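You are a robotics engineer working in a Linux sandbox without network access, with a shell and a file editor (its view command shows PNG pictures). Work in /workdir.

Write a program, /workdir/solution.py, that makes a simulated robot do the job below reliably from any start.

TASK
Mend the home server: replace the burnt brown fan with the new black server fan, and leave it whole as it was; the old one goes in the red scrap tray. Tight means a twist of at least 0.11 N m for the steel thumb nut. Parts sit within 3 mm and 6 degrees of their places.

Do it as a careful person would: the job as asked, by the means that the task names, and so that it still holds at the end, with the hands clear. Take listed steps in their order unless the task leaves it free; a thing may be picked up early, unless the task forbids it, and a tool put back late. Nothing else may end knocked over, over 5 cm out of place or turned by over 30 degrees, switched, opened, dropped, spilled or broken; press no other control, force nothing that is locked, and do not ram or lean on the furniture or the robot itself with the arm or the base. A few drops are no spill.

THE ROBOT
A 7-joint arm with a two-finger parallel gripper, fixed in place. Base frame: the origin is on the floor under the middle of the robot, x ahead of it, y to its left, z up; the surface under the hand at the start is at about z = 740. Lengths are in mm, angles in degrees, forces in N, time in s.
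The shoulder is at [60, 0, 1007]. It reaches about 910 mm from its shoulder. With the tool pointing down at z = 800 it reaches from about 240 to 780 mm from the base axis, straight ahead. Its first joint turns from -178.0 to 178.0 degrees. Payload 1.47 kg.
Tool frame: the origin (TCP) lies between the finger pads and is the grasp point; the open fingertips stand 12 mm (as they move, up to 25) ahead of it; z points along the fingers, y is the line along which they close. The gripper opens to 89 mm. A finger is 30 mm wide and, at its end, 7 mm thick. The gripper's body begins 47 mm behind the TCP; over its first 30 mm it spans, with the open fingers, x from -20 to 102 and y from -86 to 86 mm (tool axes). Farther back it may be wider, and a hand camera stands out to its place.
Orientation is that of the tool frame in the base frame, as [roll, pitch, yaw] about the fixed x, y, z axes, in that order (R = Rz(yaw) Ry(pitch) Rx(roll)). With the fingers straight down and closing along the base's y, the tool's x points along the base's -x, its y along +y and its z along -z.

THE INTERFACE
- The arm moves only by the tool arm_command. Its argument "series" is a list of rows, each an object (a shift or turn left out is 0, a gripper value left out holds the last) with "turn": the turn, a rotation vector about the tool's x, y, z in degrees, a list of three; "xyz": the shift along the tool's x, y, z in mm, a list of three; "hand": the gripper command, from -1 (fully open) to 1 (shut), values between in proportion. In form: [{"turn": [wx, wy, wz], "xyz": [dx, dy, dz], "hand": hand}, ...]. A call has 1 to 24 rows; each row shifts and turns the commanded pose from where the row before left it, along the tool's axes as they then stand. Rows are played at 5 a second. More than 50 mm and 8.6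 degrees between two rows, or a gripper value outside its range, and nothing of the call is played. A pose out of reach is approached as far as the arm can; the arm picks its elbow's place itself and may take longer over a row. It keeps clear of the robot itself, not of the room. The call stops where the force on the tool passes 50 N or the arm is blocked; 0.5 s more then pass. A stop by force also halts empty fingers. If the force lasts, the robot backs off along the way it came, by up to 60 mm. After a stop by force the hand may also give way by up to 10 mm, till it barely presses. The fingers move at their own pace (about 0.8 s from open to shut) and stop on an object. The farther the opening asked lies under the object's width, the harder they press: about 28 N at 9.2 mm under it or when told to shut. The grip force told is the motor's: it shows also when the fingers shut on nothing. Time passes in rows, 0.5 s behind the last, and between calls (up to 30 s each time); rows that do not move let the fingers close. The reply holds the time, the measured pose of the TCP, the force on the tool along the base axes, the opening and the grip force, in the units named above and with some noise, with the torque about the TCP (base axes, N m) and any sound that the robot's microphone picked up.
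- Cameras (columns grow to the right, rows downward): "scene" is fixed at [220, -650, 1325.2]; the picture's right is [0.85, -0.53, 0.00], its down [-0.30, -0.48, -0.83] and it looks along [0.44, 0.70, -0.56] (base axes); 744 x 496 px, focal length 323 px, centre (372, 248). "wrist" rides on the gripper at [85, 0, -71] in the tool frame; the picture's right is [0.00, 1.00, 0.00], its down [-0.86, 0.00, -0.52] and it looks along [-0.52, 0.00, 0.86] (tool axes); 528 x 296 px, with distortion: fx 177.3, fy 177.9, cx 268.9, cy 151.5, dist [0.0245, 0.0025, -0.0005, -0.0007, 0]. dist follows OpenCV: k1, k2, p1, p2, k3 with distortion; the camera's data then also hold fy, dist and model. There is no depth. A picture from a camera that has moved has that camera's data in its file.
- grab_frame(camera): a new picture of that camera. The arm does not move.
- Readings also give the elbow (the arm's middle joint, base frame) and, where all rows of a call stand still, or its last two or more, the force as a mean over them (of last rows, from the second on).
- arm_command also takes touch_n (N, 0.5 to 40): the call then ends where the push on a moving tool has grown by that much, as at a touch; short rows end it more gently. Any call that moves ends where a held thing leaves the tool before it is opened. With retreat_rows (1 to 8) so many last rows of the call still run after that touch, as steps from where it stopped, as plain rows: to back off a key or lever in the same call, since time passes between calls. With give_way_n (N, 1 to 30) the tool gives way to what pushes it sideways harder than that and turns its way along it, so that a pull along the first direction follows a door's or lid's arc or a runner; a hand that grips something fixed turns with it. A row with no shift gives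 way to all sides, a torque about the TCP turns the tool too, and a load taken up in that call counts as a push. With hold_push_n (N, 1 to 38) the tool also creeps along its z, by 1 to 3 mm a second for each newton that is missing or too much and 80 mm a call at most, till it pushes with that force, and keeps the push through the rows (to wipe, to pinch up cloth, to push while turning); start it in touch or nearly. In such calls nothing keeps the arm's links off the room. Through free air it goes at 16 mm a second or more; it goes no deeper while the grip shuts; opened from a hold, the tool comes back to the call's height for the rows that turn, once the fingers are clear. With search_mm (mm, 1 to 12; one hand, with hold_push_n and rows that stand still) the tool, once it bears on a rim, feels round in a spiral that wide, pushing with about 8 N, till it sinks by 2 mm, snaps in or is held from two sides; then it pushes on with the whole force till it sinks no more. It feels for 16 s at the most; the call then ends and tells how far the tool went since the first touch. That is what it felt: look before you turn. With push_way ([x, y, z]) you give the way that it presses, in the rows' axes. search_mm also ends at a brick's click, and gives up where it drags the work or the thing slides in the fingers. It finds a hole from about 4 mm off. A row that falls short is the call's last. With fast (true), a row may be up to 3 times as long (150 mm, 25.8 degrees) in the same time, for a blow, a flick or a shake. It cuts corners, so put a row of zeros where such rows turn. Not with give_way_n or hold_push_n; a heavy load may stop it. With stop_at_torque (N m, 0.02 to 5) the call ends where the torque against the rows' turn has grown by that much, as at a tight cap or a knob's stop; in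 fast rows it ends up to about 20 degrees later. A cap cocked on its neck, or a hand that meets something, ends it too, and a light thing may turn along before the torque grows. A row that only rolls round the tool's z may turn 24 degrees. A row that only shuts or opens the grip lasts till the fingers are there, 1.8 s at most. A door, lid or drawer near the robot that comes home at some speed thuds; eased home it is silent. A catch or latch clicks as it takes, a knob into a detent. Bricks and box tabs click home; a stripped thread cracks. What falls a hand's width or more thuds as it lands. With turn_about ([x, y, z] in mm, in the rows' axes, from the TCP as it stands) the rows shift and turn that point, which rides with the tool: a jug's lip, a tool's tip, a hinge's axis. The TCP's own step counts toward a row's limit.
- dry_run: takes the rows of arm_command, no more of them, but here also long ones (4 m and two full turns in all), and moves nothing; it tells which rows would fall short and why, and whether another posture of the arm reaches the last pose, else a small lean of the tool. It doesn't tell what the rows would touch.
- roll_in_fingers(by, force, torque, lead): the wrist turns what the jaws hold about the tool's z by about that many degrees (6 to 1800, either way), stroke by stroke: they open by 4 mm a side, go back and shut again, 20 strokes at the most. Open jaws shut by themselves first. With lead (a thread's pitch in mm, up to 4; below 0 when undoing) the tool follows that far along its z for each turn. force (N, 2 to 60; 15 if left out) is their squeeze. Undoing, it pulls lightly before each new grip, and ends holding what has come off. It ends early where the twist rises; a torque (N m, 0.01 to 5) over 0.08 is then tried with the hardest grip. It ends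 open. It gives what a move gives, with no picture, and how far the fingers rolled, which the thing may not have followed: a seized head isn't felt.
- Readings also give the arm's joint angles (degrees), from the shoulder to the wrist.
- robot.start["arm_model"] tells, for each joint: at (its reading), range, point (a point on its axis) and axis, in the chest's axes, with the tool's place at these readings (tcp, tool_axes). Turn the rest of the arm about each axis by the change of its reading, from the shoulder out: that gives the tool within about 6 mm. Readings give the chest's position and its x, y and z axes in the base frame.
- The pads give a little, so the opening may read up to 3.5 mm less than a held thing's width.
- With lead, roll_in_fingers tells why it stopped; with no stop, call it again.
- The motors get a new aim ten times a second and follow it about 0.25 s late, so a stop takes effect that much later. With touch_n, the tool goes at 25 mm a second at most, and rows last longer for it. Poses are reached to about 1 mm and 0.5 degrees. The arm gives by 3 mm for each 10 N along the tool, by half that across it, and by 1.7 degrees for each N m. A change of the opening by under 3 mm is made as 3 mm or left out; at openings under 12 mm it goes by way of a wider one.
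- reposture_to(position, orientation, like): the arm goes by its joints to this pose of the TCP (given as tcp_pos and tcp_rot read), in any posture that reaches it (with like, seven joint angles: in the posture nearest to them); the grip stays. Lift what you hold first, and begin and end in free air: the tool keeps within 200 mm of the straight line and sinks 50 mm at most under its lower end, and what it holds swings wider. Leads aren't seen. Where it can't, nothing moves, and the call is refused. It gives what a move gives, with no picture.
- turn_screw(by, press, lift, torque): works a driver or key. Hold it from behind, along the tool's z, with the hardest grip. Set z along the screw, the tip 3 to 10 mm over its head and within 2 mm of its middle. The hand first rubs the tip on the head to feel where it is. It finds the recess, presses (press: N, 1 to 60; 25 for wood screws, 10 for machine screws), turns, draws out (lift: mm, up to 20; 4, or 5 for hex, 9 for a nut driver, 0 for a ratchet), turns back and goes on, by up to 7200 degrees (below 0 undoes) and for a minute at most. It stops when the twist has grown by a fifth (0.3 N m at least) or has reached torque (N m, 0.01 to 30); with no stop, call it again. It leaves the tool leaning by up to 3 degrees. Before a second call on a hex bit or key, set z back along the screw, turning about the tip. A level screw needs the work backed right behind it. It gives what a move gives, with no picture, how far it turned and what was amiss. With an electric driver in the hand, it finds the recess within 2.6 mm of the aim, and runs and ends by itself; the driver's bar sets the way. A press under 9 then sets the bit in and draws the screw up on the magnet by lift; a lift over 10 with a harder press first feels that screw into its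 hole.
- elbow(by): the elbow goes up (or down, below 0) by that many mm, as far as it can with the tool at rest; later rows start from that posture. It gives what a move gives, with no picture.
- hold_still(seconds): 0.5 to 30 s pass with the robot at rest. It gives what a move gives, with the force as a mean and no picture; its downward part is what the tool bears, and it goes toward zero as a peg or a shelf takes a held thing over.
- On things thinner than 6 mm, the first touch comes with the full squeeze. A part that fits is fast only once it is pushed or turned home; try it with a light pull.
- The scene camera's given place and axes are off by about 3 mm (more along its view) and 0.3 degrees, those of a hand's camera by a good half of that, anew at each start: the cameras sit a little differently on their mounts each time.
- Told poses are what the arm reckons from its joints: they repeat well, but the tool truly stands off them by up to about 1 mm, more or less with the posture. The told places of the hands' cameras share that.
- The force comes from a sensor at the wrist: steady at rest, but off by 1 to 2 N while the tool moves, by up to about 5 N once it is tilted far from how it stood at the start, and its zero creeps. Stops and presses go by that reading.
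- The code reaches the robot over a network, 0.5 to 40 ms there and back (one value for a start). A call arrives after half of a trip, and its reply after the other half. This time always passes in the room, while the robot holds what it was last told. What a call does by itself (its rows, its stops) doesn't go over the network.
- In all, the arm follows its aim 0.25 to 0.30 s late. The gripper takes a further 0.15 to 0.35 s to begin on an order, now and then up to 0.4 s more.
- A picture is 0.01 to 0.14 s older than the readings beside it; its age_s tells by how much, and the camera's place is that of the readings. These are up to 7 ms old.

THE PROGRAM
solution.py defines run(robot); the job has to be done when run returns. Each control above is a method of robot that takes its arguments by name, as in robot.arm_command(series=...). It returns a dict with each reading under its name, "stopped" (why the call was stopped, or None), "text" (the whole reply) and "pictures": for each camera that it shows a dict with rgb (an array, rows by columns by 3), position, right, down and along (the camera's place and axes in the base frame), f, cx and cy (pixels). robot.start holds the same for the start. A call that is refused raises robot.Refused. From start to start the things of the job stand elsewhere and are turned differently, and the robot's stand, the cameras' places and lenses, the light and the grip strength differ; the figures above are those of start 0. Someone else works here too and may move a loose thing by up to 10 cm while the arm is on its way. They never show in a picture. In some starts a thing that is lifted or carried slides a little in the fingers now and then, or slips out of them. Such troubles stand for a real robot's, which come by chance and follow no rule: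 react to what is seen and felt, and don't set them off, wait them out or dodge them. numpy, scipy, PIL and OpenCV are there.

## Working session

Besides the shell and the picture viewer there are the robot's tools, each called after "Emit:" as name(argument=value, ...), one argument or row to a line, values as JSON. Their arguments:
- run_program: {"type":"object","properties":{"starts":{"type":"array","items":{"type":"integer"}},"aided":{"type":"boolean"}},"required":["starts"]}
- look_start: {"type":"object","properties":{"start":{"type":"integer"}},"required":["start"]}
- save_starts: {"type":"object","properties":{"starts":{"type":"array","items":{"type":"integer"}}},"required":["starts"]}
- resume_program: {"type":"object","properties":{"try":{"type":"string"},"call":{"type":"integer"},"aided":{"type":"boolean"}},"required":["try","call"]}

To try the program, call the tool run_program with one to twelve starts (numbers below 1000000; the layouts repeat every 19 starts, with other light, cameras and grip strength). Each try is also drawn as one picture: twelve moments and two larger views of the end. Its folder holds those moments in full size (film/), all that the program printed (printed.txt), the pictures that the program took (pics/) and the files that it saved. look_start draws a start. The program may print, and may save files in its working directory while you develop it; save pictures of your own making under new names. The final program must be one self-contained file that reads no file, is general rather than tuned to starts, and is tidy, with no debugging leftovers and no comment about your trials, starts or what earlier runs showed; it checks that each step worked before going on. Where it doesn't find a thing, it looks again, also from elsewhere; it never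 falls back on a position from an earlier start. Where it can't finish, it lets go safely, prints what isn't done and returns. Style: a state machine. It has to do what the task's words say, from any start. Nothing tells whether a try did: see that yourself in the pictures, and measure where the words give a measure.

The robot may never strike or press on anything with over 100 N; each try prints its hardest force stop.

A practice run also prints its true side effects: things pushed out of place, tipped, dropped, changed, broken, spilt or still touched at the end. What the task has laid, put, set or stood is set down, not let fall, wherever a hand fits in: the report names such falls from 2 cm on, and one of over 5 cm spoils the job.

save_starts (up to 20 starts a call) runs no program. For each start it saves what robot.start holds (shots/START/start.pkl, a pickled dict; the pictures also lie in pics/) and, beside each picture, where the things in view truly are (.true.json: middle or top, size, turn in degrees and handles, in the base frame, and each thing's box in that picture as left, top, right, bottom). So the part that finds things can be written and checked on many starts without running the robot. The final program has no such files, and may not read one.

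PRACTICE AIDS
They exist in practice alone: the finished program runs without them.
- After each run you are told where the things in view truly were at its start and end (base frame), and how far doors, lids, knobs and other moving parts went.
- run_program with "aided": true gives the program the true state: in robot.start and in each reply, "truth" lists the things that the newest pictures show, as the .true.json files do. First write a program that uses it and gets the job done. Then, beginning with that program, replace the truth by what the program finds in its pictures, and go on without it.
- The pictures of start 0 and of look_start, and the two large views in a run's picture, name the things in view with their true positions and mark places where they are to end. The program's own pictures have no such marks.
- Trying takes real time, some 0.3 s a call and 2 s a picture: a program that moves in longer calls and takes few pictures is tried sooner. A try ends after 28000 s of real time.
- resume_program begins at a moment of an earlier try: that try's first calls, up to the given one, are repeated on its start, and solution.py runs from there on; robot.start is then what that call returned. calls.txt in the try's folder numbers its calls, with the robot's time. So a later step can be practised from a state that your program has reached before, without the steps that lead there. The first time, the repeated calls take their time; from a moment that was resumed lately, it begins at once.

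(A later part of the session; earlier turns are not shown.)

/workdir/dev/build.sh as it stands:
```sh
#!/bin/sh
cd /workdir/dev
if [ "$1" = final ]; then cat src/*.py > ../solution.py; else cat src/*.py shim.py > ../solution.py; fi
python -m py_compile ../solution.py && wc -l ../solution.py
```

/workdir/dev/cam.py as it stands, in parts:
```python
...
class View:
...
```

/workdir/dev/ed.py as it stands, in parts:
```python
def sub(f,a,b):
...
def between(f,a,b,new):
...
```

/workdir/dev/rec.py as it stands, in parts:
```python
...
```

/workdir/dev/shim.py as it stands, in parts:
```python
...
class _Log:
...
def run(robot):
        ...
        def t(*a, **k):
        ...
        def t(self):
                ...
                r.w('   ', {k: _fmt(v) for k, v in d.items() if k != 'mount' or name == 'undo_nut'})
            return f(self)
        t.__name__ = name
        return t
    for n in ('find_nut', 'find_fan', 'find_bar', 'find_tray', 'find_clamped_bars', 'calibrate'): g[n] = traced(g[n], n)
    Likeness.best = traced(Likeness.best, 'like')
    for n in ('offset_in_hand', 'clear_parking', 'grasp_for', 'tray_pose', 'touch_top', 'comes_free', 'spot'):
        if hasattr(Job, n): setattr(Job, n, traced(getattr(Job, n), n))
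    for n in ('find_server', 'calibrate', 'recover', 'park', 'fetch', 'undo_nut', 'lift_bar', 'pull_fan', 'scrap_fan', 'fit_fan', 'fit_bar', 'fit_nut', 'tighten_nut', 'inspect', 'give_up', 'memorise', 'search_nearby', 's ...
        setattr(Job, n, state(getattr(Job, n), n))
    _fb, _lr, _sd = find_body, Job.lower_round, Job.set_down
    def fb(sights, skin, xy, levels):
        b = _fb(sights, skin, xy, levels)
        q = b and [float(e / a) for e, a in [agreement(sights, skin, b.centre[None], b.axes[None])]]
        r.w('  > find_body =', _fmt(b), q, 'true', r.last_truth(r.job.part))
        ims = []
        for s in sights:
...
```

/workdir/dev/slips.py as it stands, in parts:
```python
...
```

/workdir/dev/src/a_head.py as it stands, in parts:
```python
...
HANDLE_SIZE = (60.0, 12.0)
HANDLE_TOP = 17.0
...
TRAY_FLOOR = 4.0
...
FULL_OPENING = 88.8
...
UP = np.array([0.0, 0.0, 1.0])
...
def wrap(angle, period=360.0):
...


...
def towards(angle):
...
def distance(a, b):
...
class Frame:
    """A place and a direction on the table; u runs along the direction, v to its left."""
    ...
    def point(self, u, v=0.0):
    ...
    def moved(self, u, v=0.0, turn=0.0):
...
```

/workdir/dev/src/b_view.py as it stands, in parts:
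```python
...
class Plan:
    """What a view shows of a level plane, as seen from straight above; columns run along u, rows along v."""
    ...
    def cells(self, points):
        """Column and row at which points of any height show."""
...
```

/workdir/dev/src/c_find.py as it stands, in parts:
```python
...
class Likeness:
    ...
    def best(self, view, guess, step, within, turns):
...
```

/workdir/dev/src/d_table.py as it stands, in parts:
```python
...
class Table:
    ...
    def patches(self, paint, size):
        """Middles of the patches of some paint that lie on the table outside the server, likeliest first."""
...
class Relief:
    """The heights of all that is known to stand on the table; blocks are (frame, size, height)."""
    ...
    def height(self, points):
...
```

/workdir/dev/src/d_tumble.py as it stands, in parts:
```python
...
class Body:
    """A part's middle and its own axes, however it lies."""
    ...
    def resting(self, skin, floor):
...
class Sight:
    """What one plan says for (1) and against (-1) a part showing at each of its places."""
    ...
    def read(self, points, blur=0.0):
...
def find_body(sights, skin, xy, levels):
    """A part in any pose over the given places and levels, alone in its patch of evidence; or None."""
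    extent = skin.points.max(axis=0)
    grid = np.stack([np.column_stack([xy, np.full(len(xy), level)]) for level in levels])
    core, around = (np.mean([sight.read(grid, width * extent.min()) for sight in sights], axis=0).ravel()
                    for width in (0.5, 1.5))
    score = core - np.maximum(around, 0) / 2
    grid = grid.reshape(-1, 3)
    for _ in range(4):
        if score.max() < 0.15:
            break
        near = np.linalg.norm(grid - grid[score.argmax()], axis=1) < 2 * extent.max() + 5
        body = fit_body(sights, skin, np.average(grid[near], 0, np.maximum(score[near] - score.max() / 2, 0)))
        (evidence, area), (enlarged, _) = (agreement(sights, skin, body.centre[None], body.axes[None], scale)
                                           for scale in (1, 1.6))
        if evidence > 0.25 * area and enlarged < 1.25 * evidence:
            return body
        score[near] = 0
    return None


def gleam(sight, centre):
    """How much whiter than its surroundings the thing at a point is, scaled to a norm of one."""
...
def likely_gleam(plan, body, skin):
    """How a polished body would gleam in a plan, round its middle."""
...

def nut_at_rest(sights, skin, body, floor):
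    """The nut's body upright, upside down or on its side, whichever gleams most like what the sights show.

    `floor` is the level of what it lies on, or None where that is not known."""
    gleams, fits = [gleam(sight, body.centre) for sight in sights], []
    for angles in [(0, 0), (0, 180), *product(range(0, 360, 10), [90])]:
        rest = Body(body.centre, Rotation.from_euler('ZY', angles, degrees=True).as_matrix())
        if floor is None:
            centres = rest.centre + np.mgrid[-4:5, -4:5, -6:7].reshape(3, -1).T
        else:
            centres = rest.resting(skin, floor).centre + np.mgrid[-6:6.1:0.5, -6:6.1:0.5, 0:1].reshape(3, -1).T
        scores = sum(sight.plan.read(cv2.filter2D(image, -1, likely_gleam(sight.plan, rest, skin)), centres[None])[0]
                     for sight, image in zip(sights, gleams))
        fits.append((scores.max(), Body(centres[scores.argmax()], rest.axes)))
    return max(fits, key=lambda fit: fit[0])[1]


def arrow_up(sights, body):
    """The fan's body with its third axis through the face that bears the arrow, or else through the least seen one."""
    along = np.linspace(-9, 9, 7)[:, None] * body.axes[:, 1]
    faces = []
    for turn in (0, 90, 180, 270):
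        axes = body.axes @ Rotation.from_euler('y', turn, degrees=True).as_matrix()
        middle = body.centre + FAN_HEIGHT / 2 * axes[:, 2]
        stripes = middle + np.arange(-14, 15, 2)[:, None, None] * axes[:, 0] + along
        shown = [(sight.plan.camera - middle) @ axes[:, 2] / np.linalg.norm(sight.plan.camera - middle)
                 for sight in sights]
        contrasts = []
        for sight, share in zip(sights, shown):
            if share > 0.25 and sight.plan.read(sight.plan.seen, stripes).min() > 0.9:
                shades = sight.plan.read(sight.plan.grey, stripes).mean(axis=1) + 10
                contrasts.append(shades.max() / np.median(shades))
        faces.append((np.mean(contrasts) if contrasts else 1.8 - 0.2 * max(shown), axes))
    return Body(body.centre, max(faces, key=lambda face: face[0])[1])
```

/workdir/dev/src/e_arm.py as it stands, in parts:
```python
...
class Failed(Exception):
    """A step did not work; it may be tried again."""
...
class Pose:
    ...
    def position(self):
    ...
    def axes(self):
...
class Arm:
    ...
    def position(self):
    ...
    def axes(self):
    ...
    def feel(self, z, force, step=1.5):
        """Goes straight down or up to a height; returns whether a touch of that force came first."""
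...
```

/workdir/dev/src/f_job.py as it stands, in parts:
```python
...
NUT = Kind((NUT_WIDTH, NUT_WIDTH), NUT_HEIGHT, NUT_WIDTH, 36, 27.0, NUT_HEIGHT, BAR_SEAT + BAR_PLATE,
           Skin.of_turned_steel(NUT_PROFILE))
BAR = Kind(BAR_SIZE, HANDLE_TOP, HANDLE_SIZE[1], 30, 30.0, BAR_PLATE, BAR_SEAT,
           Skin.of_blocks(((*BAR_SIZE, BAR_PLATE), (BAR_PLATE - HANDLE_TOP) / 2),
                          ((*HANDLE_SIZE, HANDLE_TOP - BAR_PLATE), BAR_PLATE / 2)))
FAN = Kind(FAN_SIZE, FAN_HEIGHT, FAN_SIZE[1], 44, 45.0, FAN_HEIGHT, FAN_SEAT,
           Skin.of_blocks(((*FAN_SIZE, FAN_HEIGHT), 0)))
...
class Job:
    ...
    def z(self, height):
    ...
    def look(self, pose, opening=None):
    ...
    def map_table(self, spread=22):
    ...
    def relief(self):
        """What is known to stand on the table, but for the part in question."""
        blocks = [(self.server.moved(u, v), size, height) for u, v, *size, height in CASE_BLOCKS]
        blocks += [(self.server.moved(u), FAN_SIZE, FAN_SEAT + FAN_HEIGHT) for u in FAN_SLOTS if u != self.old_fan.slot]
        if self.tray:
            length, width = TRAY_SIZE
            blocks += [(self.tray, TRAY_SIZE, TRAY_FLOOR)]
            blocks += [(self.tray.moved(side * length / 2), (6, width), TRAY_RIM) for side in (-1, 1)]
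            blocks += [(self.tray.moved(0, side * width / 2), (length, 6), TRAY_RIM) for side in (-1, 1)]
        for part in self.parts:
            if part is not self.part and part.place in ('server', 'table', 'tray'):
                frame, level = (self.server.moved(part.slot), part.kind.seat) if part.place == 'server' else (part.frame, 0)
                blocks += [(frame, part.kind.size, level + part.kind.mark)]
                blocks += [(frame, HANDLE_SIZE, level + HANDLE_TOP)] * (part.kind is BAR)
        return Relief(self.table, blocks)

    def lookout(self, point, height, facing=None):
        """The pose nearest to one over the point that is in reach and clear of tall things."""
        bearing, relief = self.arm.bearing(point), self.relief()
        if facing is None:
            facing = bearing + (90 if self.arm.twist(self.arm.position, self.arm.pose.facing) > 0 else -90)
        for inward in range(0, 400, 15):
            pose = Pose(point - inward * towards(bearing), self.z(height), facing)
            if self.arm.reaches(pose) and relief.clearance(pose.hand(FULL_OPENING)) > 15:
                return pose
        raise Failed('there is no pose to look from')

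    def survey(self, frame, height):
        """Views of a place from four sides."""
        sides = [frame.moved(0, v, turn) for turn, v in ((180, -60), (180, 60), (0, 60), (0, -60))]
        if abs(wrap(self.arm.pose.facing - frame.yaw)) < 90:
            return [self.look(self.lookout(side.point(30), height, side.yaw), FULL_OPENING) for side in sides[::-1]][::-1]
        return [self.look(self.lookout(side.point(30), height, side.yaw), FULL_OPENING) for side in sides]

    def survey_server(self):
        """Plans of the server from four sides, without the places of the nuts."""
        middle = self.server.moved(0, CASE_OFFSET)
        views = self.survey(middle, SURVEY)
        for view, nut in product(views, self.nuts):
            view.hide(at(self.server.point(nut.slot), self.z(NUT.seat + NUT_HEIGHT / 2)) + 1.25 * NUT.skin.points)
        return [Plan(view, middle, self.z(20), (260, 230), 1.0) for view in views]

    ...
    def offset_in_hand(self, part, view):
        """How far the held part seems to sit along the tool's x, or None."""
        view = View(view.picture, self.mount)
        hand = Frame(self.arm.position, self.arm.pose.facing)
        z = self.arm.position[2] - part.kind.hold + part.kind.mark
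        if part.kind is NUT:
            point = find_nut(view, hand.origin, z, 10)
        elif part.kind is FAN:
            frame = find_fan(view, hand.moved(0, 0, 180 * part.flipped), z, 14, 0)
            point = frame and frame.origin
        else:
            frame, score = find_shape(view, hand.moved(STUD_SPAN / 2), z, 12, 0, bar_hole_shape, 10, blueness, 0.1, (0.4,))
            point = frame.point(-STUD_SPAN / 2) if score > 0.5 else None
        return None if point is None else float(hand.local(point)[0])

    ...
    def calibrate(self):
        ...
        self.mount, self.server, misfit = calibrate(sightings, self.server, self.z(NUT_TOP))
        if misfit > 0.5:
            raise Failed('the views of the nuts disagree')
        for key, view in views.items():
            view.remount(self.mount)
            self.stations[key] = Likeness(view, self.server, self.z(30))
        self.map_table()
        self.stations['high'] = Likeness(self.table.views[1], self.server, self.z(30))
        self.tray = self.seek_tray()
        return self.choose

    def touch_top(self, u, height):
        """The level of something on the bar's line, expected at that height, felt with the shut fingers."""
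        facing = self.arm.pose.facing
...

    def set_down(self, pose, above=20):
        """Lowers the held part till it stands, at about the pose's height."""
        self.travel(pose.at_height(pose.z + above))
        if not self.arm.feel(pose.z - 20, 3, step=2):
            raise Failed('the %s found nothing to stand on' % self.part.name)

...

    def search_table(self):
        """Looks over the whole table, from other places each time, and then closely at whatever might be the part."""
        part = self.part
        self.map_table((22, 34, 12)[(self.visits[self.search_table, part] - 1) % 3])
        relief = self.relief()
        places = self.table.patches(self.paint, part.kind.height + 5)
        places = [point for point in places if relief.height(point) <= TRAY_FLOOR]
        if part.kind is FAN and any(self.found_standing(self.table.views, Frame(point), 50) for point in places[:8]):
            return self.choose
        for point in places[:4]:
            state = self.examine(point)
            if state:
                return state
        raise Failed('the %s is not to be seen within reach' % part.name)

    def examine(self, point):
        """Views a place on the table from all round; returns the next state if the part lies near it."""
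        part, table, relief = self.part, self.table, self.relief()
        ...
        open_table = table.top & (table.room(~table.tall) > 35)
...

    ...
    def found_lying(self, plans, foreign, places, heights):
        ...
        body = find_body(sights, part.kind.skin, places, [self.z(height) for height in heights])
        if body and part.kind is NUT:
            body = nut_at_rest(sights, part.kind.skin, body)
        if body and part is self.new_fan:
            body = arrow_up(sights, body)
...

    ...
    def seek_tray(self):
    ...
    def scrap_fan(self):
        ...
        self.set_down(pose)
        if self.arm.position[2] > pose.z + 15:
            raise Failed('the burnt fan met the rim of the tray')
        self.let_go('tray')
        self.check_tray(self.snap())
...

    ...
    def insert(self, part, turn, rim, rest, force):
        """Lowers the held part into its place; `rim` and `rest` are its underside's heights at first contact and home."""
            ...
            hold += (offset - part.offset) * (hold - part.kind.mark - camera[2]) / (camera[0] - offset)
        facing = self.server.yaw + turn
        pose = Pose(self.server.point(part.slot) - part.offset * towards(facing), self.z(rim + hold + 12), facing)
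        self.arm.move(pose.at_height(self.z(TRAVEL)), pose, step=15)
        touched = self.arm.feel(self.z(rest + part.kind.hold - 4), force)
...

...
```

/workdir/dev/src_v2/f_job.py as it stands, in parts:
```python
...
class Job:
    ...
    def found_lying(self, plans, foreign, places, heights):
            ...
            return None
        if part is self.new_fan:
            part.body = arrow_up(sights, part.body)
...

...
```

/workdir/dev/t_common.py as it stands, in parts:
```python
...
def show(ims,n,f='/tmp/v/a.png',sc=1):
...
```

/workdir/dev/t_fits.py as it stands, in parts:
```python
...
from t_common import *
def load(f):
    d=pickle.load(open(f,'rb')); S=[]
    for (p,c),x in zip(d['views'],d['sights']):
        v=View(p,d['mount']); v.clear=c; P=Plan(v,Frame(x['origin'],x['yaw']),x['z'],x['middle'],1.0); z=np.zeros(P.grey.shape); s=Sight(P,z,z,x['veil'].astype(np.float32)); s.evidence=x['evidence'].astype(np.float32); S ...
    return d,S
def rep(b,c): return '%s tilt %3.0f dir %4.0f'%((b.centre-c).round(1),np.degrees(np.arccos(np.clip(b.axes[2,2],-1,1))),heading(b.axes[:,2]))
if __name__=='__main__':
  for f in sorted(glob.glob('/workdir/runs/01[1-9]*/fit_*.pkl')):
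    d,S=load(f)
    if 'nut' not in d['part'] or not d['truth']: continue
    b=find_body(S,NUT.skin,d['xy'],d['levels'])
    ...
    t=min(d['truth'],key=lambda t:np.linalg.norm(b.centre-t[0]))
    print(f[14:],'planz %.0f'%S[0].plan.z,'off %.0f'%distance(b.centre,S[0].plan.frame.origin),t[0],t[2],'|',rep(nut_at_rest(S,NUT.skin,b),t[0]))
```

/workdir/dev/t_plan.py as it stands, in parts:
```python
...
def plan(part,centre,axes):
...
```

View /tmp/v/a.png

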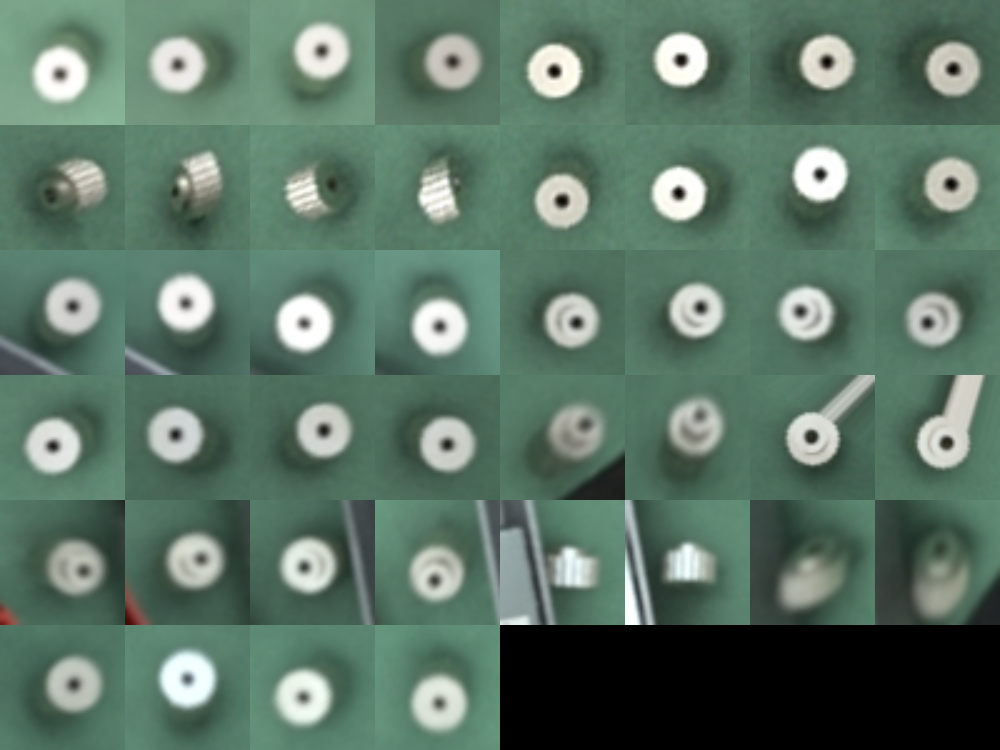

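```bash
cd /workdir; python dev/rec.py 014_start40 118 140 | cut -c1-200; python - <<'E'
import sys; sys.path.insert(0,'/workdir/dev')
from t_fits import *
ims=[]
for f in '014_start40/fit_130 014_start44/fit_133 014_start44/fit_222 014_start57/fit_382 014_start53/fit_171'.split():
    d,S=load('/workdir/runs/%s.pkl'%f); c=np.array(min(d['truth'],key=lambda t:distance(t[0],S[0].plan.frame.origin))[0])
    for x in S:
        k=x.plan.cells(c).round().astype(int); sl=np.s_[k[1]-25:k[1]+25,k[0]-25:k[0]+25]
        ims+= [cv2.resize(x.plan.rgb[sl],(125,125)), cv2.resize(x.evidence[sl]*127+128,(125,125))]
show(ims,8)
E
```

```text
118 arm_ 7  [370.6, 400.5, 860.4] [180.0, -0.1, -30.1] F [0.0, 0.3, -0.6] w 19.5 27.5 e [-0.7, 0.5, 0.2] 
  > set_down P(371.3,400.0,769.4,f330.0,l0,t0)
119 arm_ 4  [371.2, 399.7, 809.3] [180.0, -0.1, -30.0] F [0.0, 0.2, -0.3] w 19.5 27.5 e [-0.1, -0.3, -0.1] 
120 arm_ 24 {'touch_n': 3} [371.4, 401.0, 767.1] [180.0, -0.1, -30.0] F [0.0, 0.0, 0.2] w 19.5 27.4 e [0.1, 1.0, 4.2] stopped in row 24: the force on the tool changed by as much as was asked
121 arm_ 1  [371.4, 401.0, 767.1] [180.0, -0.1, -30.0] F [0.1, 0.3, 0.0] w 29.6 0.1 e [0.1, 1.0, -0.0] 
122 arm_ 6  [371.4, 400.2, 860.3] [-179.9, -0.1, -30.0] F [0.1, 0.2, -0.4] w 29.6 0.1 e [0.1, 0.2, 0.1] 
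== search_nearby left nut call 122 t 211.3
123 arm_ 3  [358.1, 334.3, 860.2] [179.9, 0.3, -37.8] F [0.0, 0.0, -0.2] w 88.9 0.1 e [-0.0, 0.1, -0.0] 
124 PIC blue fan bar [530, 262, 794] y-43.0 t1 ; steel thumb nut [371, 401, 746] y-17.0 t0
125 arm_ 5  [431.6, 429.5, 859.8] [179.9, 0.3, -37.8] F [-0.3, 0.3, -0.1] w 88.9 0.1 e [-0.2, 0.6, -0.4] 
126 PIC 
127 arm_ 23  [384.5, 466.3, 860.4] [179.9, 0.1, 142.1] F [0.0, 0.5, -0.3] w 88.9 0.0 e [0.0, 0.6, 0.2] 
128 PIC 
129 arm_ 5  [310.5, 371.0, 859.4] [179.9, 0.1, 142.0] F [-0.2, 0.1, -0.1] w 88.9 0.0 e [-0.3, 0.0, -0.8] 
130 PIC 
  > find_body = B(371.7,400.6,744.1 tilt1 x[0.97, -0.23, -0.01] z[0.01, -0.0, 1.0]) [0.9997673327621768] true [([371.0, 401.0, 746.0], -17.0, 0), ([595.0, 201.0, 794.0], -43.0, 0)]
  > find_body nut_at_rest = B(371.7,400.6,746.1 tilt0 x[1.0, 0.0, 0.0] z[0.0, 0.0, 1.0])
  > find_nut = [371.44, 400.89]
  > spot = F(371.4,400.9,0.00)
== undo_nut right nut call 130 t 221.3
131 arm_ 11  [595.9, 201.1, 860.0] [-180.0, 0.0, 137.0] F [-0.1, 0.0, -0.2] w 60.1 0.1 e [-0.1, 0.5, -0.2] 
132 arm_ 1  [595.8, 201.1, 859.8] [-180.0, 0.0, 137.0] F [0.0, 0.1, -0.3] w 60.1 0.0 e [-0.2, 0.5, -0.4] 
133 PIC 
  > like = (F(530.3,261.9,-43.36),0.97)
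  > find_nut = [595.31, 200.38]
  > lower_round P(595.7,200.2,815.2,f-79.5,l0,t0) 36
134 arm_ 24  [595.0, 200.5, 859.6] [-180.0, 0.2, -55.5] F [-0.2, 0.0, 0.0] w 35.9 0.2 e [-0.7, 0.3, -0.6] 
135 arm_ 5  [595.4, 200.2, 837.2] [180.0, 0.2, -79.5] F [0.0, 0.1, -0.2] w 35.9 0.1 e [-0.3, 0.1, 0.0] 
136 arm_ 6 {'touch_n': 6} [595.1, 200.2, 814.5] [179.9, 0.2, -79.5] F [0.1, -0.1, 0.0] w 35.9 0.0 e [-0.6, 0.1, -0.7] 
137 arm_ 1  [595.5, 200.3, 814.6] [180.0, 0.2, -79.5] F [1.1, 0.5, -0.1] w 19.5 28.1 e [-0.2, 0.2, -0.6] 
138 arm_ 9  [595.5, 200.2, 815.0] [180.0, 0.1, 120.4] F [0.1, -0.4, -0.3] w 19.5 28.0 e [-0.2, 0.1, -0.6] 
139 arm_ 1  [595.5, 200.2, 815.0] [180.0, 0.1, 120.4] F [0.0, 0.0, -0.4] w 29.6 0.1 e [-0.2, 0.1, -0.6] 
140 arm_ 9  [595.8, 200.2, 814.9] [-180.0, 0.2, -79.7] F [0.0, 0.0, -0.3] w 29.6 0.1 e [0.1, 0.1, -0.7] 
```

View /tmp/v/a.png

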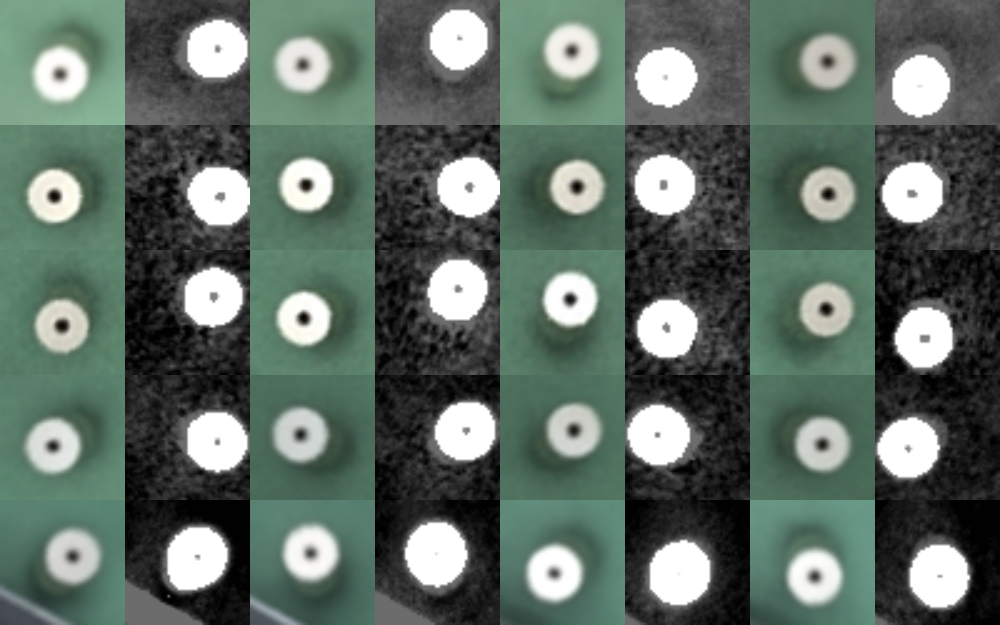

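```bash
cd /workdir; python - <<'E'
s=open('dev/t_fits.py').read()
a=s.index('def load'); b=s.index('def rep')
s=s[:a]+'''def load(f):
    d=pickle.load(open(f,'rb')); best=None
    for order in (1,-1):
        S=[]
        for (p,c),x in zip(d['views'][::order],d['sights']):
            v=View(p,d['mount']); v.clear=c; P=Plan(v,Frame(x['origin'],x['yaw']),x['z'],x['middle'],1.0); z=np.zeros(P.grey.shape); s=Sight(P,z,z,x['veil'].astype(np.float32)); s.evidence=x['evidence'].astype(np.float32); S.append(s)
        bad=sum(((s.evidence!=0)&~s.plan.seen).sum() for s in S)
        if best is None or bad<best[0]: best=(bad,S)
    return d,best[1]
'''+s[b:]
open('dev/t_fits.py','w').write(s)
E
cat > dev/t_fits3.py <<'E'
import sys; sys.path.insert(0,'/workdir/dev')
from t_fits import *
def per_view(sights,skin,b):
    return [float(s.plan.read(cv2.filter2D(gleam(s,b.centre),-1,likely_gleam(s.plan,b,skin)),b.centre[None,None])[0,0]) for s in sights]
for f in sorted(glob.glob('/workdir/runs/01[1-9]*/fit_*.pkl')):
    d,S=load(f)
    if 'nut' not in d['part'] or not d['truth']: continue
    b=find_body(S,NUT.skin,d['xy'],d['levels'])
    if b is None: continue
    t=min(d['truth'],key=lambda t:np.linalg.norm(b.centre-t[0])); z=S[0].plan.z
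    r=nut_at_rest(S,NUT.skin,b,z if z<750 else None)
    print(f[14:],'planz %.0f'%z,t[2],'fitz %.0f'%b.centre[2],'|',rep(r,t[0]),np.round(per_view(S,NUT.skin,r),2))
E
python dev/t_fits3.py
```

```text
011_start42/fit_368.pkl planz 760 0 fitz 756 | [ 0.5 -0.7 -0.3] tilt   0 dir    0 [0.96 0.95 0.96 0.94]
011_start48/fit_144.pkl planz 740 0 fitz 742 | [189.  123.3 -47.7] tilt   0 dir    0 [0.66 0.62 0.69 0.62]
011_start48/fit_156.pkl planz 740 0 fitz 745 | [188.6 122.5 -44.2] tilt  90 dir   30 [0.69 0.69 0.72 0.71]
011_start48/fit_167.pkl planz 740 0 fitz 745 | [189.4 121.9 -44.2] tilt  90 dir   30 [0.67 0.66 0.7  0.7 ]
011_start48/fit_178.pkl planz 740 0 fitz 745 | [188.9 122.2 -44.2] tilt  90 dir   30 [0.67 0.68 0.71 0.72]
011_start48/fit_189.pkl planz 740 0 fitz 745 | [188.5 123.  -44.2] tilt  90 dir -130 [0.68 0.67 0.71 0.73]
011_start48/fit_200.pkl planz 740 0 fitz 745 | [188.4 122.3 -44.2] tilt  90 dir   30 [0.67 0.68 0.72 0.71]
011_start48/fit_211.pkl planz 740 0 fitz 745 | [188.9 122.  -44.2] tilt  90 dir   30 [0.67 0.67 0.71 0.71]
011_start48/fit_222.pkl planz 740 0 fitz 744 | [188.7 122.6 -44.2] tilt  90 dir   30 [0.69 0.68 0.71 0.7 ]
011_start48/fit_233.pkl planz 740 0 fitz 744 | [188.8 122.6 -44.2] tilt  90 dir -130 [0.67 0.66 0.77 0.72]
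011_start48/fit_244.pkl planz 740 0 fitz 744 | [188.7 122.7 -44.2] tilt  90 dir -130 [0.67 0.66 0.76 0.7 ]
011_start48/fit_255.pkl planz 740 0 fitz 745 | [188.5 123.2 -44.2] tilt  90 dir -130 [0.69 0.69 0.71 0.72]
011_start48/fit_266.pkl planz 740 0 fitz 745 | [188.7 122.2 -44.2] tilt  90 dir   30 [0.67 0.66 0.71 0.72]
013_start2/fit_141.pkl planz 740 90 fitz 746 | [-0.7  1.7  1.2] tilt  90 dir   60 [0.58 0.75 0.84 0.82]
013_start2/fit_152.pkl planz 760 90 fitz 748 | [ 1.2 -0.   0.5] tilt  90 dir   30 [0.83 0.93 0.   0.  ]
013_start2/fit_172.pkl planz 740 90 fitz 751 | [-0.2  0.1  1.2] tilt  90 dir  110 [0.97 0.94 0.95 0.88]
014_start40/fit_112.pkl planz 760 0 fitz 790 | [-0.4 -0.6 -1.5] tilt   0 dir    0 [0.96 0.96 0.76 0.71]
014_start40/fit_130.pkl planz 740 0 fitz 744 | [ 0.7 -0.4  0.7] tilt   0 dir    0 [0.99 0.98 0.98 0.98]
014_start40/fit_201.pkl planz 760 0 fitz 757 | [0.7 0.  0.1] tilt   0 dir    0 [0.92 0.93 0.97 0.97]
014_start40/fit_215.pkl planz 740 0 fitz 772 | [  79.9 -113.7   -4.8] tilt  90 dir  170 [0.   0.   0.54 0.57]
014_start40/fit_228.pkl planz 740 0 fitz 771 | [ 94.2 -94.6  -4.8] tilt  90 dir   90 [0.   0.21 0.35 0.21]
014_start40/fit_241.pkl planz 740 0 fitz 771 | [ 102.8 -113.7   -4.8] tilt  90 dir  -30 [0.41 0.53 0.05 0.  ]
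014_start40/fit_253.pkl planz 740 0 fitz 772 | [116.  -95.2  -4.8] tilt  90 dir  -20 [0.36 0.51 0.   0.  ]
014_start40/fit_283.pkl planz 760 0 fitz 757 | [ 1.1  0.  -0.1] tilt   0 dir    0 [0.95 0.94 0.98 0.94]
014_start40/fit_341.pkl planz 760 0 fitz 757 | [0.9 0.4 0.2] tilt   0 dir    0 [0.94 0.92 0.98 0.94]
014_start40/fit_393.pkl planz 760 0 fitz 757 | [1.2 0.2 0.1] tilt   0 dir    0 [0.95 0.88 0.99 0.98]
014_start40/fit_451.pkl planz 760 0 fitz 757 | [0.7 0.2 1.2] tilt   0 dir    0 [0.92 0.91 0.97 0.98]
014_start40/fit_473.pkl planz 740 0 fitz 752 | [53.3 14.1 -4.8] tilt  90 dir    0 [0.71 0.7  0.71 0.66]
014_start40/fit_509.pkl planz 760 0 fitz 757 | [0.9 0.2 1.2] tilt   0 dir    0 [0.93 0.96 0.98 0.98]
014_start40/fit_557.pkl planz 760 0 fitz 757 | [0.9 0.  0.1] tilt   0 dir    0 [0.92 0.94 0.97 0.96]
014_start40/fit_615.pkl planz 760 0 fitz 757 | [1.  0.3 0.3] tilt   0 dir    0 [0.95 0.94 0.98 0.97]
014_start40/fit_673.pkl planz 760 0 fitz 758 | [0.6 0.2 0.6] tilt   0 dir    0 [0.93 0.91 0.97 0.94]
014_start40/fit_695.pkl planz 740 0 fitz 763 | [164.2   8.2  -4.8] tilt  90 dir  -90 [0.74 0.74 0.   0.  ]
014_start44/fit_133.pkl planz 741 0 fitz 745 | [ 0.3 -0.1  1.2] tilt   0 dir    0 [0.99 0.97 0.95 0.96]
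014_start44/fit_204.pkl planz 741 90 fitz 751 | [ 0.5 -0.4  1.7] tilt  90 dir  -20 [0.83 0.94 0.95 0.94]
014_start44/fit_222.pkl planz 741 0 fitz 745 | [0.3 0.1 1.2] tilt   0 dir    0 [0.97 0.99 0.98 0.97]
014_start53/fit_171.pkl planz 740 0 fitz 746 | [0.4 0.1 0.6] tilt   0 dir    0 [0.98 0.98 0.99 0.98]
014_start55/fit_472.pkl planz 760 0 fitz 744 | [ -0.1  46.5 -55.7] tilt  90 dir  -40 [0.4  0.52 0.65 0.44]
014_start55/fit_502.pkl planz 740 0 fitz 748 | [216.  292.8 -47.4] tilt   0 dir    0 [0.55 0.53 0.   0.  ]
014_start57/fit_363.pkl planz 740 180 fitz 744 | [0.6 0.7 0.8] tilt 180 dir    0 [0.97 0.98 0.98 0.97]
014_start57/fit_382.pkl planz 740 0 fitz 744 | [-0.3 -0.1  0.8] tilt   0 dir    0 [0.97 0.98 0.99 0.98]
014_start57/fit_479.pkl planz 740 180 fitz 744 | [-0.   0.9  0.8] tilt 180 dir    0 [0.93 0.93 0.96 0.95]
014_start60/fit_397.pkl planz 740 180 fitz 743 | [-0.2  0.   0.7] tilt 180 dir    0 [0.95 0.97 0.98 0.97]
014_start60/fit_491.pkl planz 740 90 fitz 747 | [1.5 0.1 1.2] tilt  90 dir   70 [0.94 0.91 0.74 0.81]
014_start60/fit_510.pkl planz 740 90 fitz 750 | [0.1 0.1 1.2] tilt  90 dir   50 [0.97 0.97 0.96 0.93]
014_start60/fit_528.pkl planz 740 0 fitz 744 | [-0.3  0.7  0.7] tilt   0 dir    0 [0.98 0.98 0.97 0.98]
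```

```bash
cd /workdir; python dev/slips.py | grep -v '\[\]$' | cut -c1-260; ls -d runs/*/log.txt | wc -l; cat dev/names.py
```

```text
008_start1 ['slide park left nut nut 4 t0', 'slide park right nut nut 3 t0', 'slide fit_fan new fan fan -5 t1']
008_start12 ['slide scrap_fan burnt fan fan -3 t0']
008_start3 ['slide park left nut nut 5 t0', 'slide park right nut nut 4 t0']
008_start6 ['slide park right nut nut 3 t0', 'slide scrap_fan burnt fan fan -0 t10']
008_start8 ['slide park left nut nut 4 t0', 'slide park right nut nut 6 t0']
010_start21 ['SLIP fetch new fan d=[0, 0, 75] dt=0']
010_start23 ['slide scrap_fan burnt fan fan -11 t3', 'slide fit_bar bar bar -6 t0', 'SLIP fetch right nut d=[0, 0, 92] dt=0']
010_start29 ['slide fit_fan new fan fan -13 t4']
010_start32 ['slide park right nut nut -3 t0', 'SLIP fit_fan new fan d=[-97, 117, 75] dt=0', 'slide fit_fan new fan fan 14 t38', 'slide fit_fan new fan fan 15 t38']
010_start34 ['SLIP fetch new fan d=[-1, 0, 75] dt=0']
010_start36 ['slide scrap_fan burnt fan fan -5 t1', 'slide fit_bar bar bar -7 t1']
011_start40 ['slide park bar bar 13 t125', 'slide park bar bar 14 t123', 'slide park bar bar 14 t120', 'slide park bar bar 14 t124', 'slide park bar bar 12 t127']
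011_start42 ['slide scrap_fan burnt fan fan 9 t19']
011_start44 ['slide scrap_fan burnt fan fan 7 t32']
011_start46 ['SLIP fetch left nut d=[0, 0, 82] dt=0', 'slide fit_nut left nut nut -0 t180']
011_start51 ['slide scrap_fan burnt fan fan -4 t0', 'slide fit_nut right nut nut 1 t180']
013_start2 ['SLIP shift left nut d=[-33, -3, 39] dt=0']
014_start51 ['slide scrap_fan burnt fan fan -18 t8', 'slide scrap_fan burnt fan fan -18 t7', 'slide scrap_fan burnt fan fan -19 t8', 'slide scrap_fan burnt fan fan -20 t12', 'slide scrap_fan burnt fan fan -19 t6']
014_start57 ['slide fit_nut right nut nut 0 t180']
014_start60 ['slide fit_nut left nut nut 0 t180']
39
"""Undefined / unused names and attributes in the sources."""
import ast,glob,builtins,re,collections
src=''.join(open(f).read() for f in sorted(glob.glob('/workdir/dev/src/*.py')))
import symtable
top=symtable.symtable(src,'s','exec'); glob_={s.get_name() for s in top.get_symbols() if s.is_assigned() or s.is_imported() or s.is_namespace()}
def walk(t):
    for s in t.get_symbols():
        if s.is_global() and s.is_referenced() and s.get_name() not in glob_ and not hasattr(builtins,s.get_name()): print('undefined',s.get_name(),'in',t.get_name())
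    for c in t.get_children(): walk(c)
walk(top)
words=collections.Counter(re.findall(r'\w+',src)); T=ast.parse(src)
print('unused:',[n for n in glob_ if words[n]<2]+[n.name for n in ast.walk(T) if isinstance(n,ast.FunctionDef) and words[n.name]<2])
defined={n.name for n in ast.walk(T) if isinstance(n,ast.FunctionDef)}|{n.attr for n in ast.walk(T) if isinstance(n,ast.Attribute) and isinstance(n.ctx,ast.Store)}|{n.target.id for n in ast.walk(T) if isinstance(n,ast.AnnAssign)}|{'STEP','FINE'}
print('self attrs missing:',{n.attr for n in ast.walk(T) if isinstance(n,ast.Attribute) and isinstance(n.value,ast.Name) and n.value.id=='self' and n.attr not in defined})
for f in ast.walk(T):
    if isinstance(f,ast.FunctionDef):
        st={n.id for n in ast.walk(f) if isinstance(n,ast.Name) and isinstance(n.ctx,ast.Store)}; ld={n.id for n in ast.walk(f) if isinstance(n,ast.Name) and isinstance(n.ctx,ast.Load)}
        if st-ld-{'_'}: print('unused local',f.name,st-ld-{'_'})
print('long lines:',sum(len(l)>120 for l in src.split('\n')))
```

```bash
cd /workdir; cp -r dev/src dev/src_v3; cat > /tmp/e7.py <<'E'
import sys; sys.path.insert(0,'/workdir/dev')
from ed import *
between('d_tumble.py','def nut_at_rest','def arrow_up','''def nut_at_rest(sights, skin, body, floor):
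    """The nut upright, upside down or on its side, whichever gleams most like the body; None if that is no nut.

    `floor` is the level of what it lies on, or None where that is not known."""
    gleams, fits = [gleam(sight, body.centre) for sight in sights], []
    for angles in [(0, 0), (0, 180), *product(range(0, 360, 10), [90])]:
        rest = Body(body.centre, Rotation.from_euler('ZY', angles, degrees=True).as_matrix())
        if floor is None:
            centres = rest.centre + np.mgrid[-4:5, -4:5, -6:7].reshape(3, -1).T
        else:
            centres = rest.resting(skin, floor).centre + np.mgrid[-12:13, -12:13, 0:1].reshape(3, -1).T / 2
        scores = np.vstack([sight.plan.read(cv2.filter2D(image, -1, likely_gleam(sight.plan, rest, skin)), centres[None])
                            for sight, image in zip(sights, gleams)])
        best = scores.sum(axis=0).argmax()
        fits.append((scores[:, best], Body(centres[best], rest.axes)))
    scores, body = max(fits, key=lambda fit: fit[0].sum())
    return body if np.sum(scores > 0.77) > 1 else None


def fan_at_rest(skin, body, floor):
    """The fan set flat on the floor, if it lies nearly so."""
    lowest = np.abs(body.axes[2]).argmax()
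    levelling = Rotation.align_vectors(UP * np.sign(body.axes[2, lowest]), body.axes[:, lowest])[0]
    flat = Body(body.centre, levelling.as_matrix() @ body.axes).resting(skin, floor)
    return flat if levelling.magnitude() < np.radians(12) and abs(flat.centre[2] - body.centre[2]) < 6 else body


''')
F='f_job.py'
# nut / fan at rest
between(F,'''        if body and part.kind is NUT:
            body = nut_at_rest''','''        if body and part is self.new_fan:''','''        if body is None:
            return False
        level = relief.height(body.centre)
        floor = self.z(level) if level <= TRAY_FLOOR else None
        if part.kind is NUT:
            body = nut_at_rest(sights, NUT.skin, body, floor)
        elif part.kind is FAN and floor:
            body = fan_at_rest(FAN.skin, body, floor)
''')
sub(F,'''        if body and part is self.new_fan:''','''        if part is self.new_fan:''')
# examine again when off centre
sub(F,'''    def examine(self, point):
        """Views a place on the table from all round; returns the next state if the part lies near it."""''','''    def examine(self, point, centred=False):
        """Views a place on the table from all round; returns the next state if the part lies near it."""''')
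sub(F,'''            return None
        upright = part.kind is FAN''','''            return None
        if not centred and distance(part.body.centre, point) > 45:
            return self.examine(part.frame.origin, centred=True)
        upright = part.kind is FAN''')
# lookout may also go outward
sub(F,'''        for inward in range(0, 400, 15):
            pose = Pose(point - inward''','''        for inward in sorted(range(405, -300, -15), key=abs):
            pose = Pose(point - inward''')
between(F,'''        if abs(wrap(self.arm.pose.facing - frame.yaw)) < 90:
            return [self.look''','''    def survey_server''','''        order = -1 if abs(wrap(self.arm.pose.facing - frame.yaw)) < 90 else 1
        views = [self.look(self.lookout(side.point(30), height, side.yaw), FULL_OPENING) for side in sides[::order]]
        return views[::order]

''')
# the new fan is found on the first map
sub(F,'''        self.tray = self.seek_tray()
        return self.choose

    def touch_top''','''        self.tray = self.seek_tray()
        self.part = self.new_fan
        return self.search_map

    def touch_top''')
between(F,'''    def search_table(self):''','''        places = self.table.patches(self.paint''','''    def search_table(self):
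        """Looks over the whole table, from other places each time."""
        self.map_table((12, 22, 34)[self.visits[self.search_table, self.part] % 3])
        return self.search_map

    def search_map(self):
        """Looks closely at whatever on the map of the table might be the part."""
        part, relief = self.part, self.relief()
''')
# parts that hang lower than they were taken
sub(F,'''    def set_down(self, pose, above=20):''','''    def set_down(self, pose, above=30):''')
sub(F,'''self.arm.feel(pose.z - 20, 3, step=2)''','''self.arm.feel(pose.z - 30, 3, step=2)''')
sub(F,'''        if self.arm.position[2] > pose.z + 15:
            raise Failed('the burnt fan met the rim of the tray')
''','''        early = self.arm.position[2] - pose.z
        if early > 15:
            self.old_fan.hold += early
            raise Failed('the burnt fan touched down early')
''')
sub(F,'''180 * part.flipped), z, 14, 0)''','''180 * part.flipped), z, 20, 0)''')
sub(F,'''        facing = self.server.yaw + turn
        pose = Pose(self.server.point(part.slot) - part.offset * towards(facing), self.z(rim + hold + 12), facing)
''','''        facing, above = self.server.yaw + turn, 25 if offset is None else 12
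        pose = Pose(self.server.point(part.slot) - part.offset * towards(facing), self.z(rim + hold + above), facing)
''')
between(F,'''        for part in self.parts:
            if part is not self.part and part.place in''','''        return Relief(self.table, blocks)''','''        for part in self.parts:
            if part is self.part or part.place in ('hand', 'lost'):
                continue
            frame, level = (self.server.moved(part.slot), part.kind.seat) if part.place == 'server' else (part.frame, 0)
            blocks += [(frame, part.kind.size, level + part.kind.mark)]
            if part.kind is BAR:
                blocks += [(frame, HANDLE_SIZE, level + HANDLE_TOP)]
''')
E
python /tmp/e7.py; python dev/names.py; sed -i "s/^_DROP = .*/_DROP = {'*': 0.0}; _SEED = 0/" dev/shim.py; sed -i "s/'search_table', 'shift'/'search_table', 'search_map', 'shift'/" dev/shim.py; sh dev/build.sh
```

```text
unused: []
self attrs missing: set()
long lines: 14
2087 ../solution.py
```

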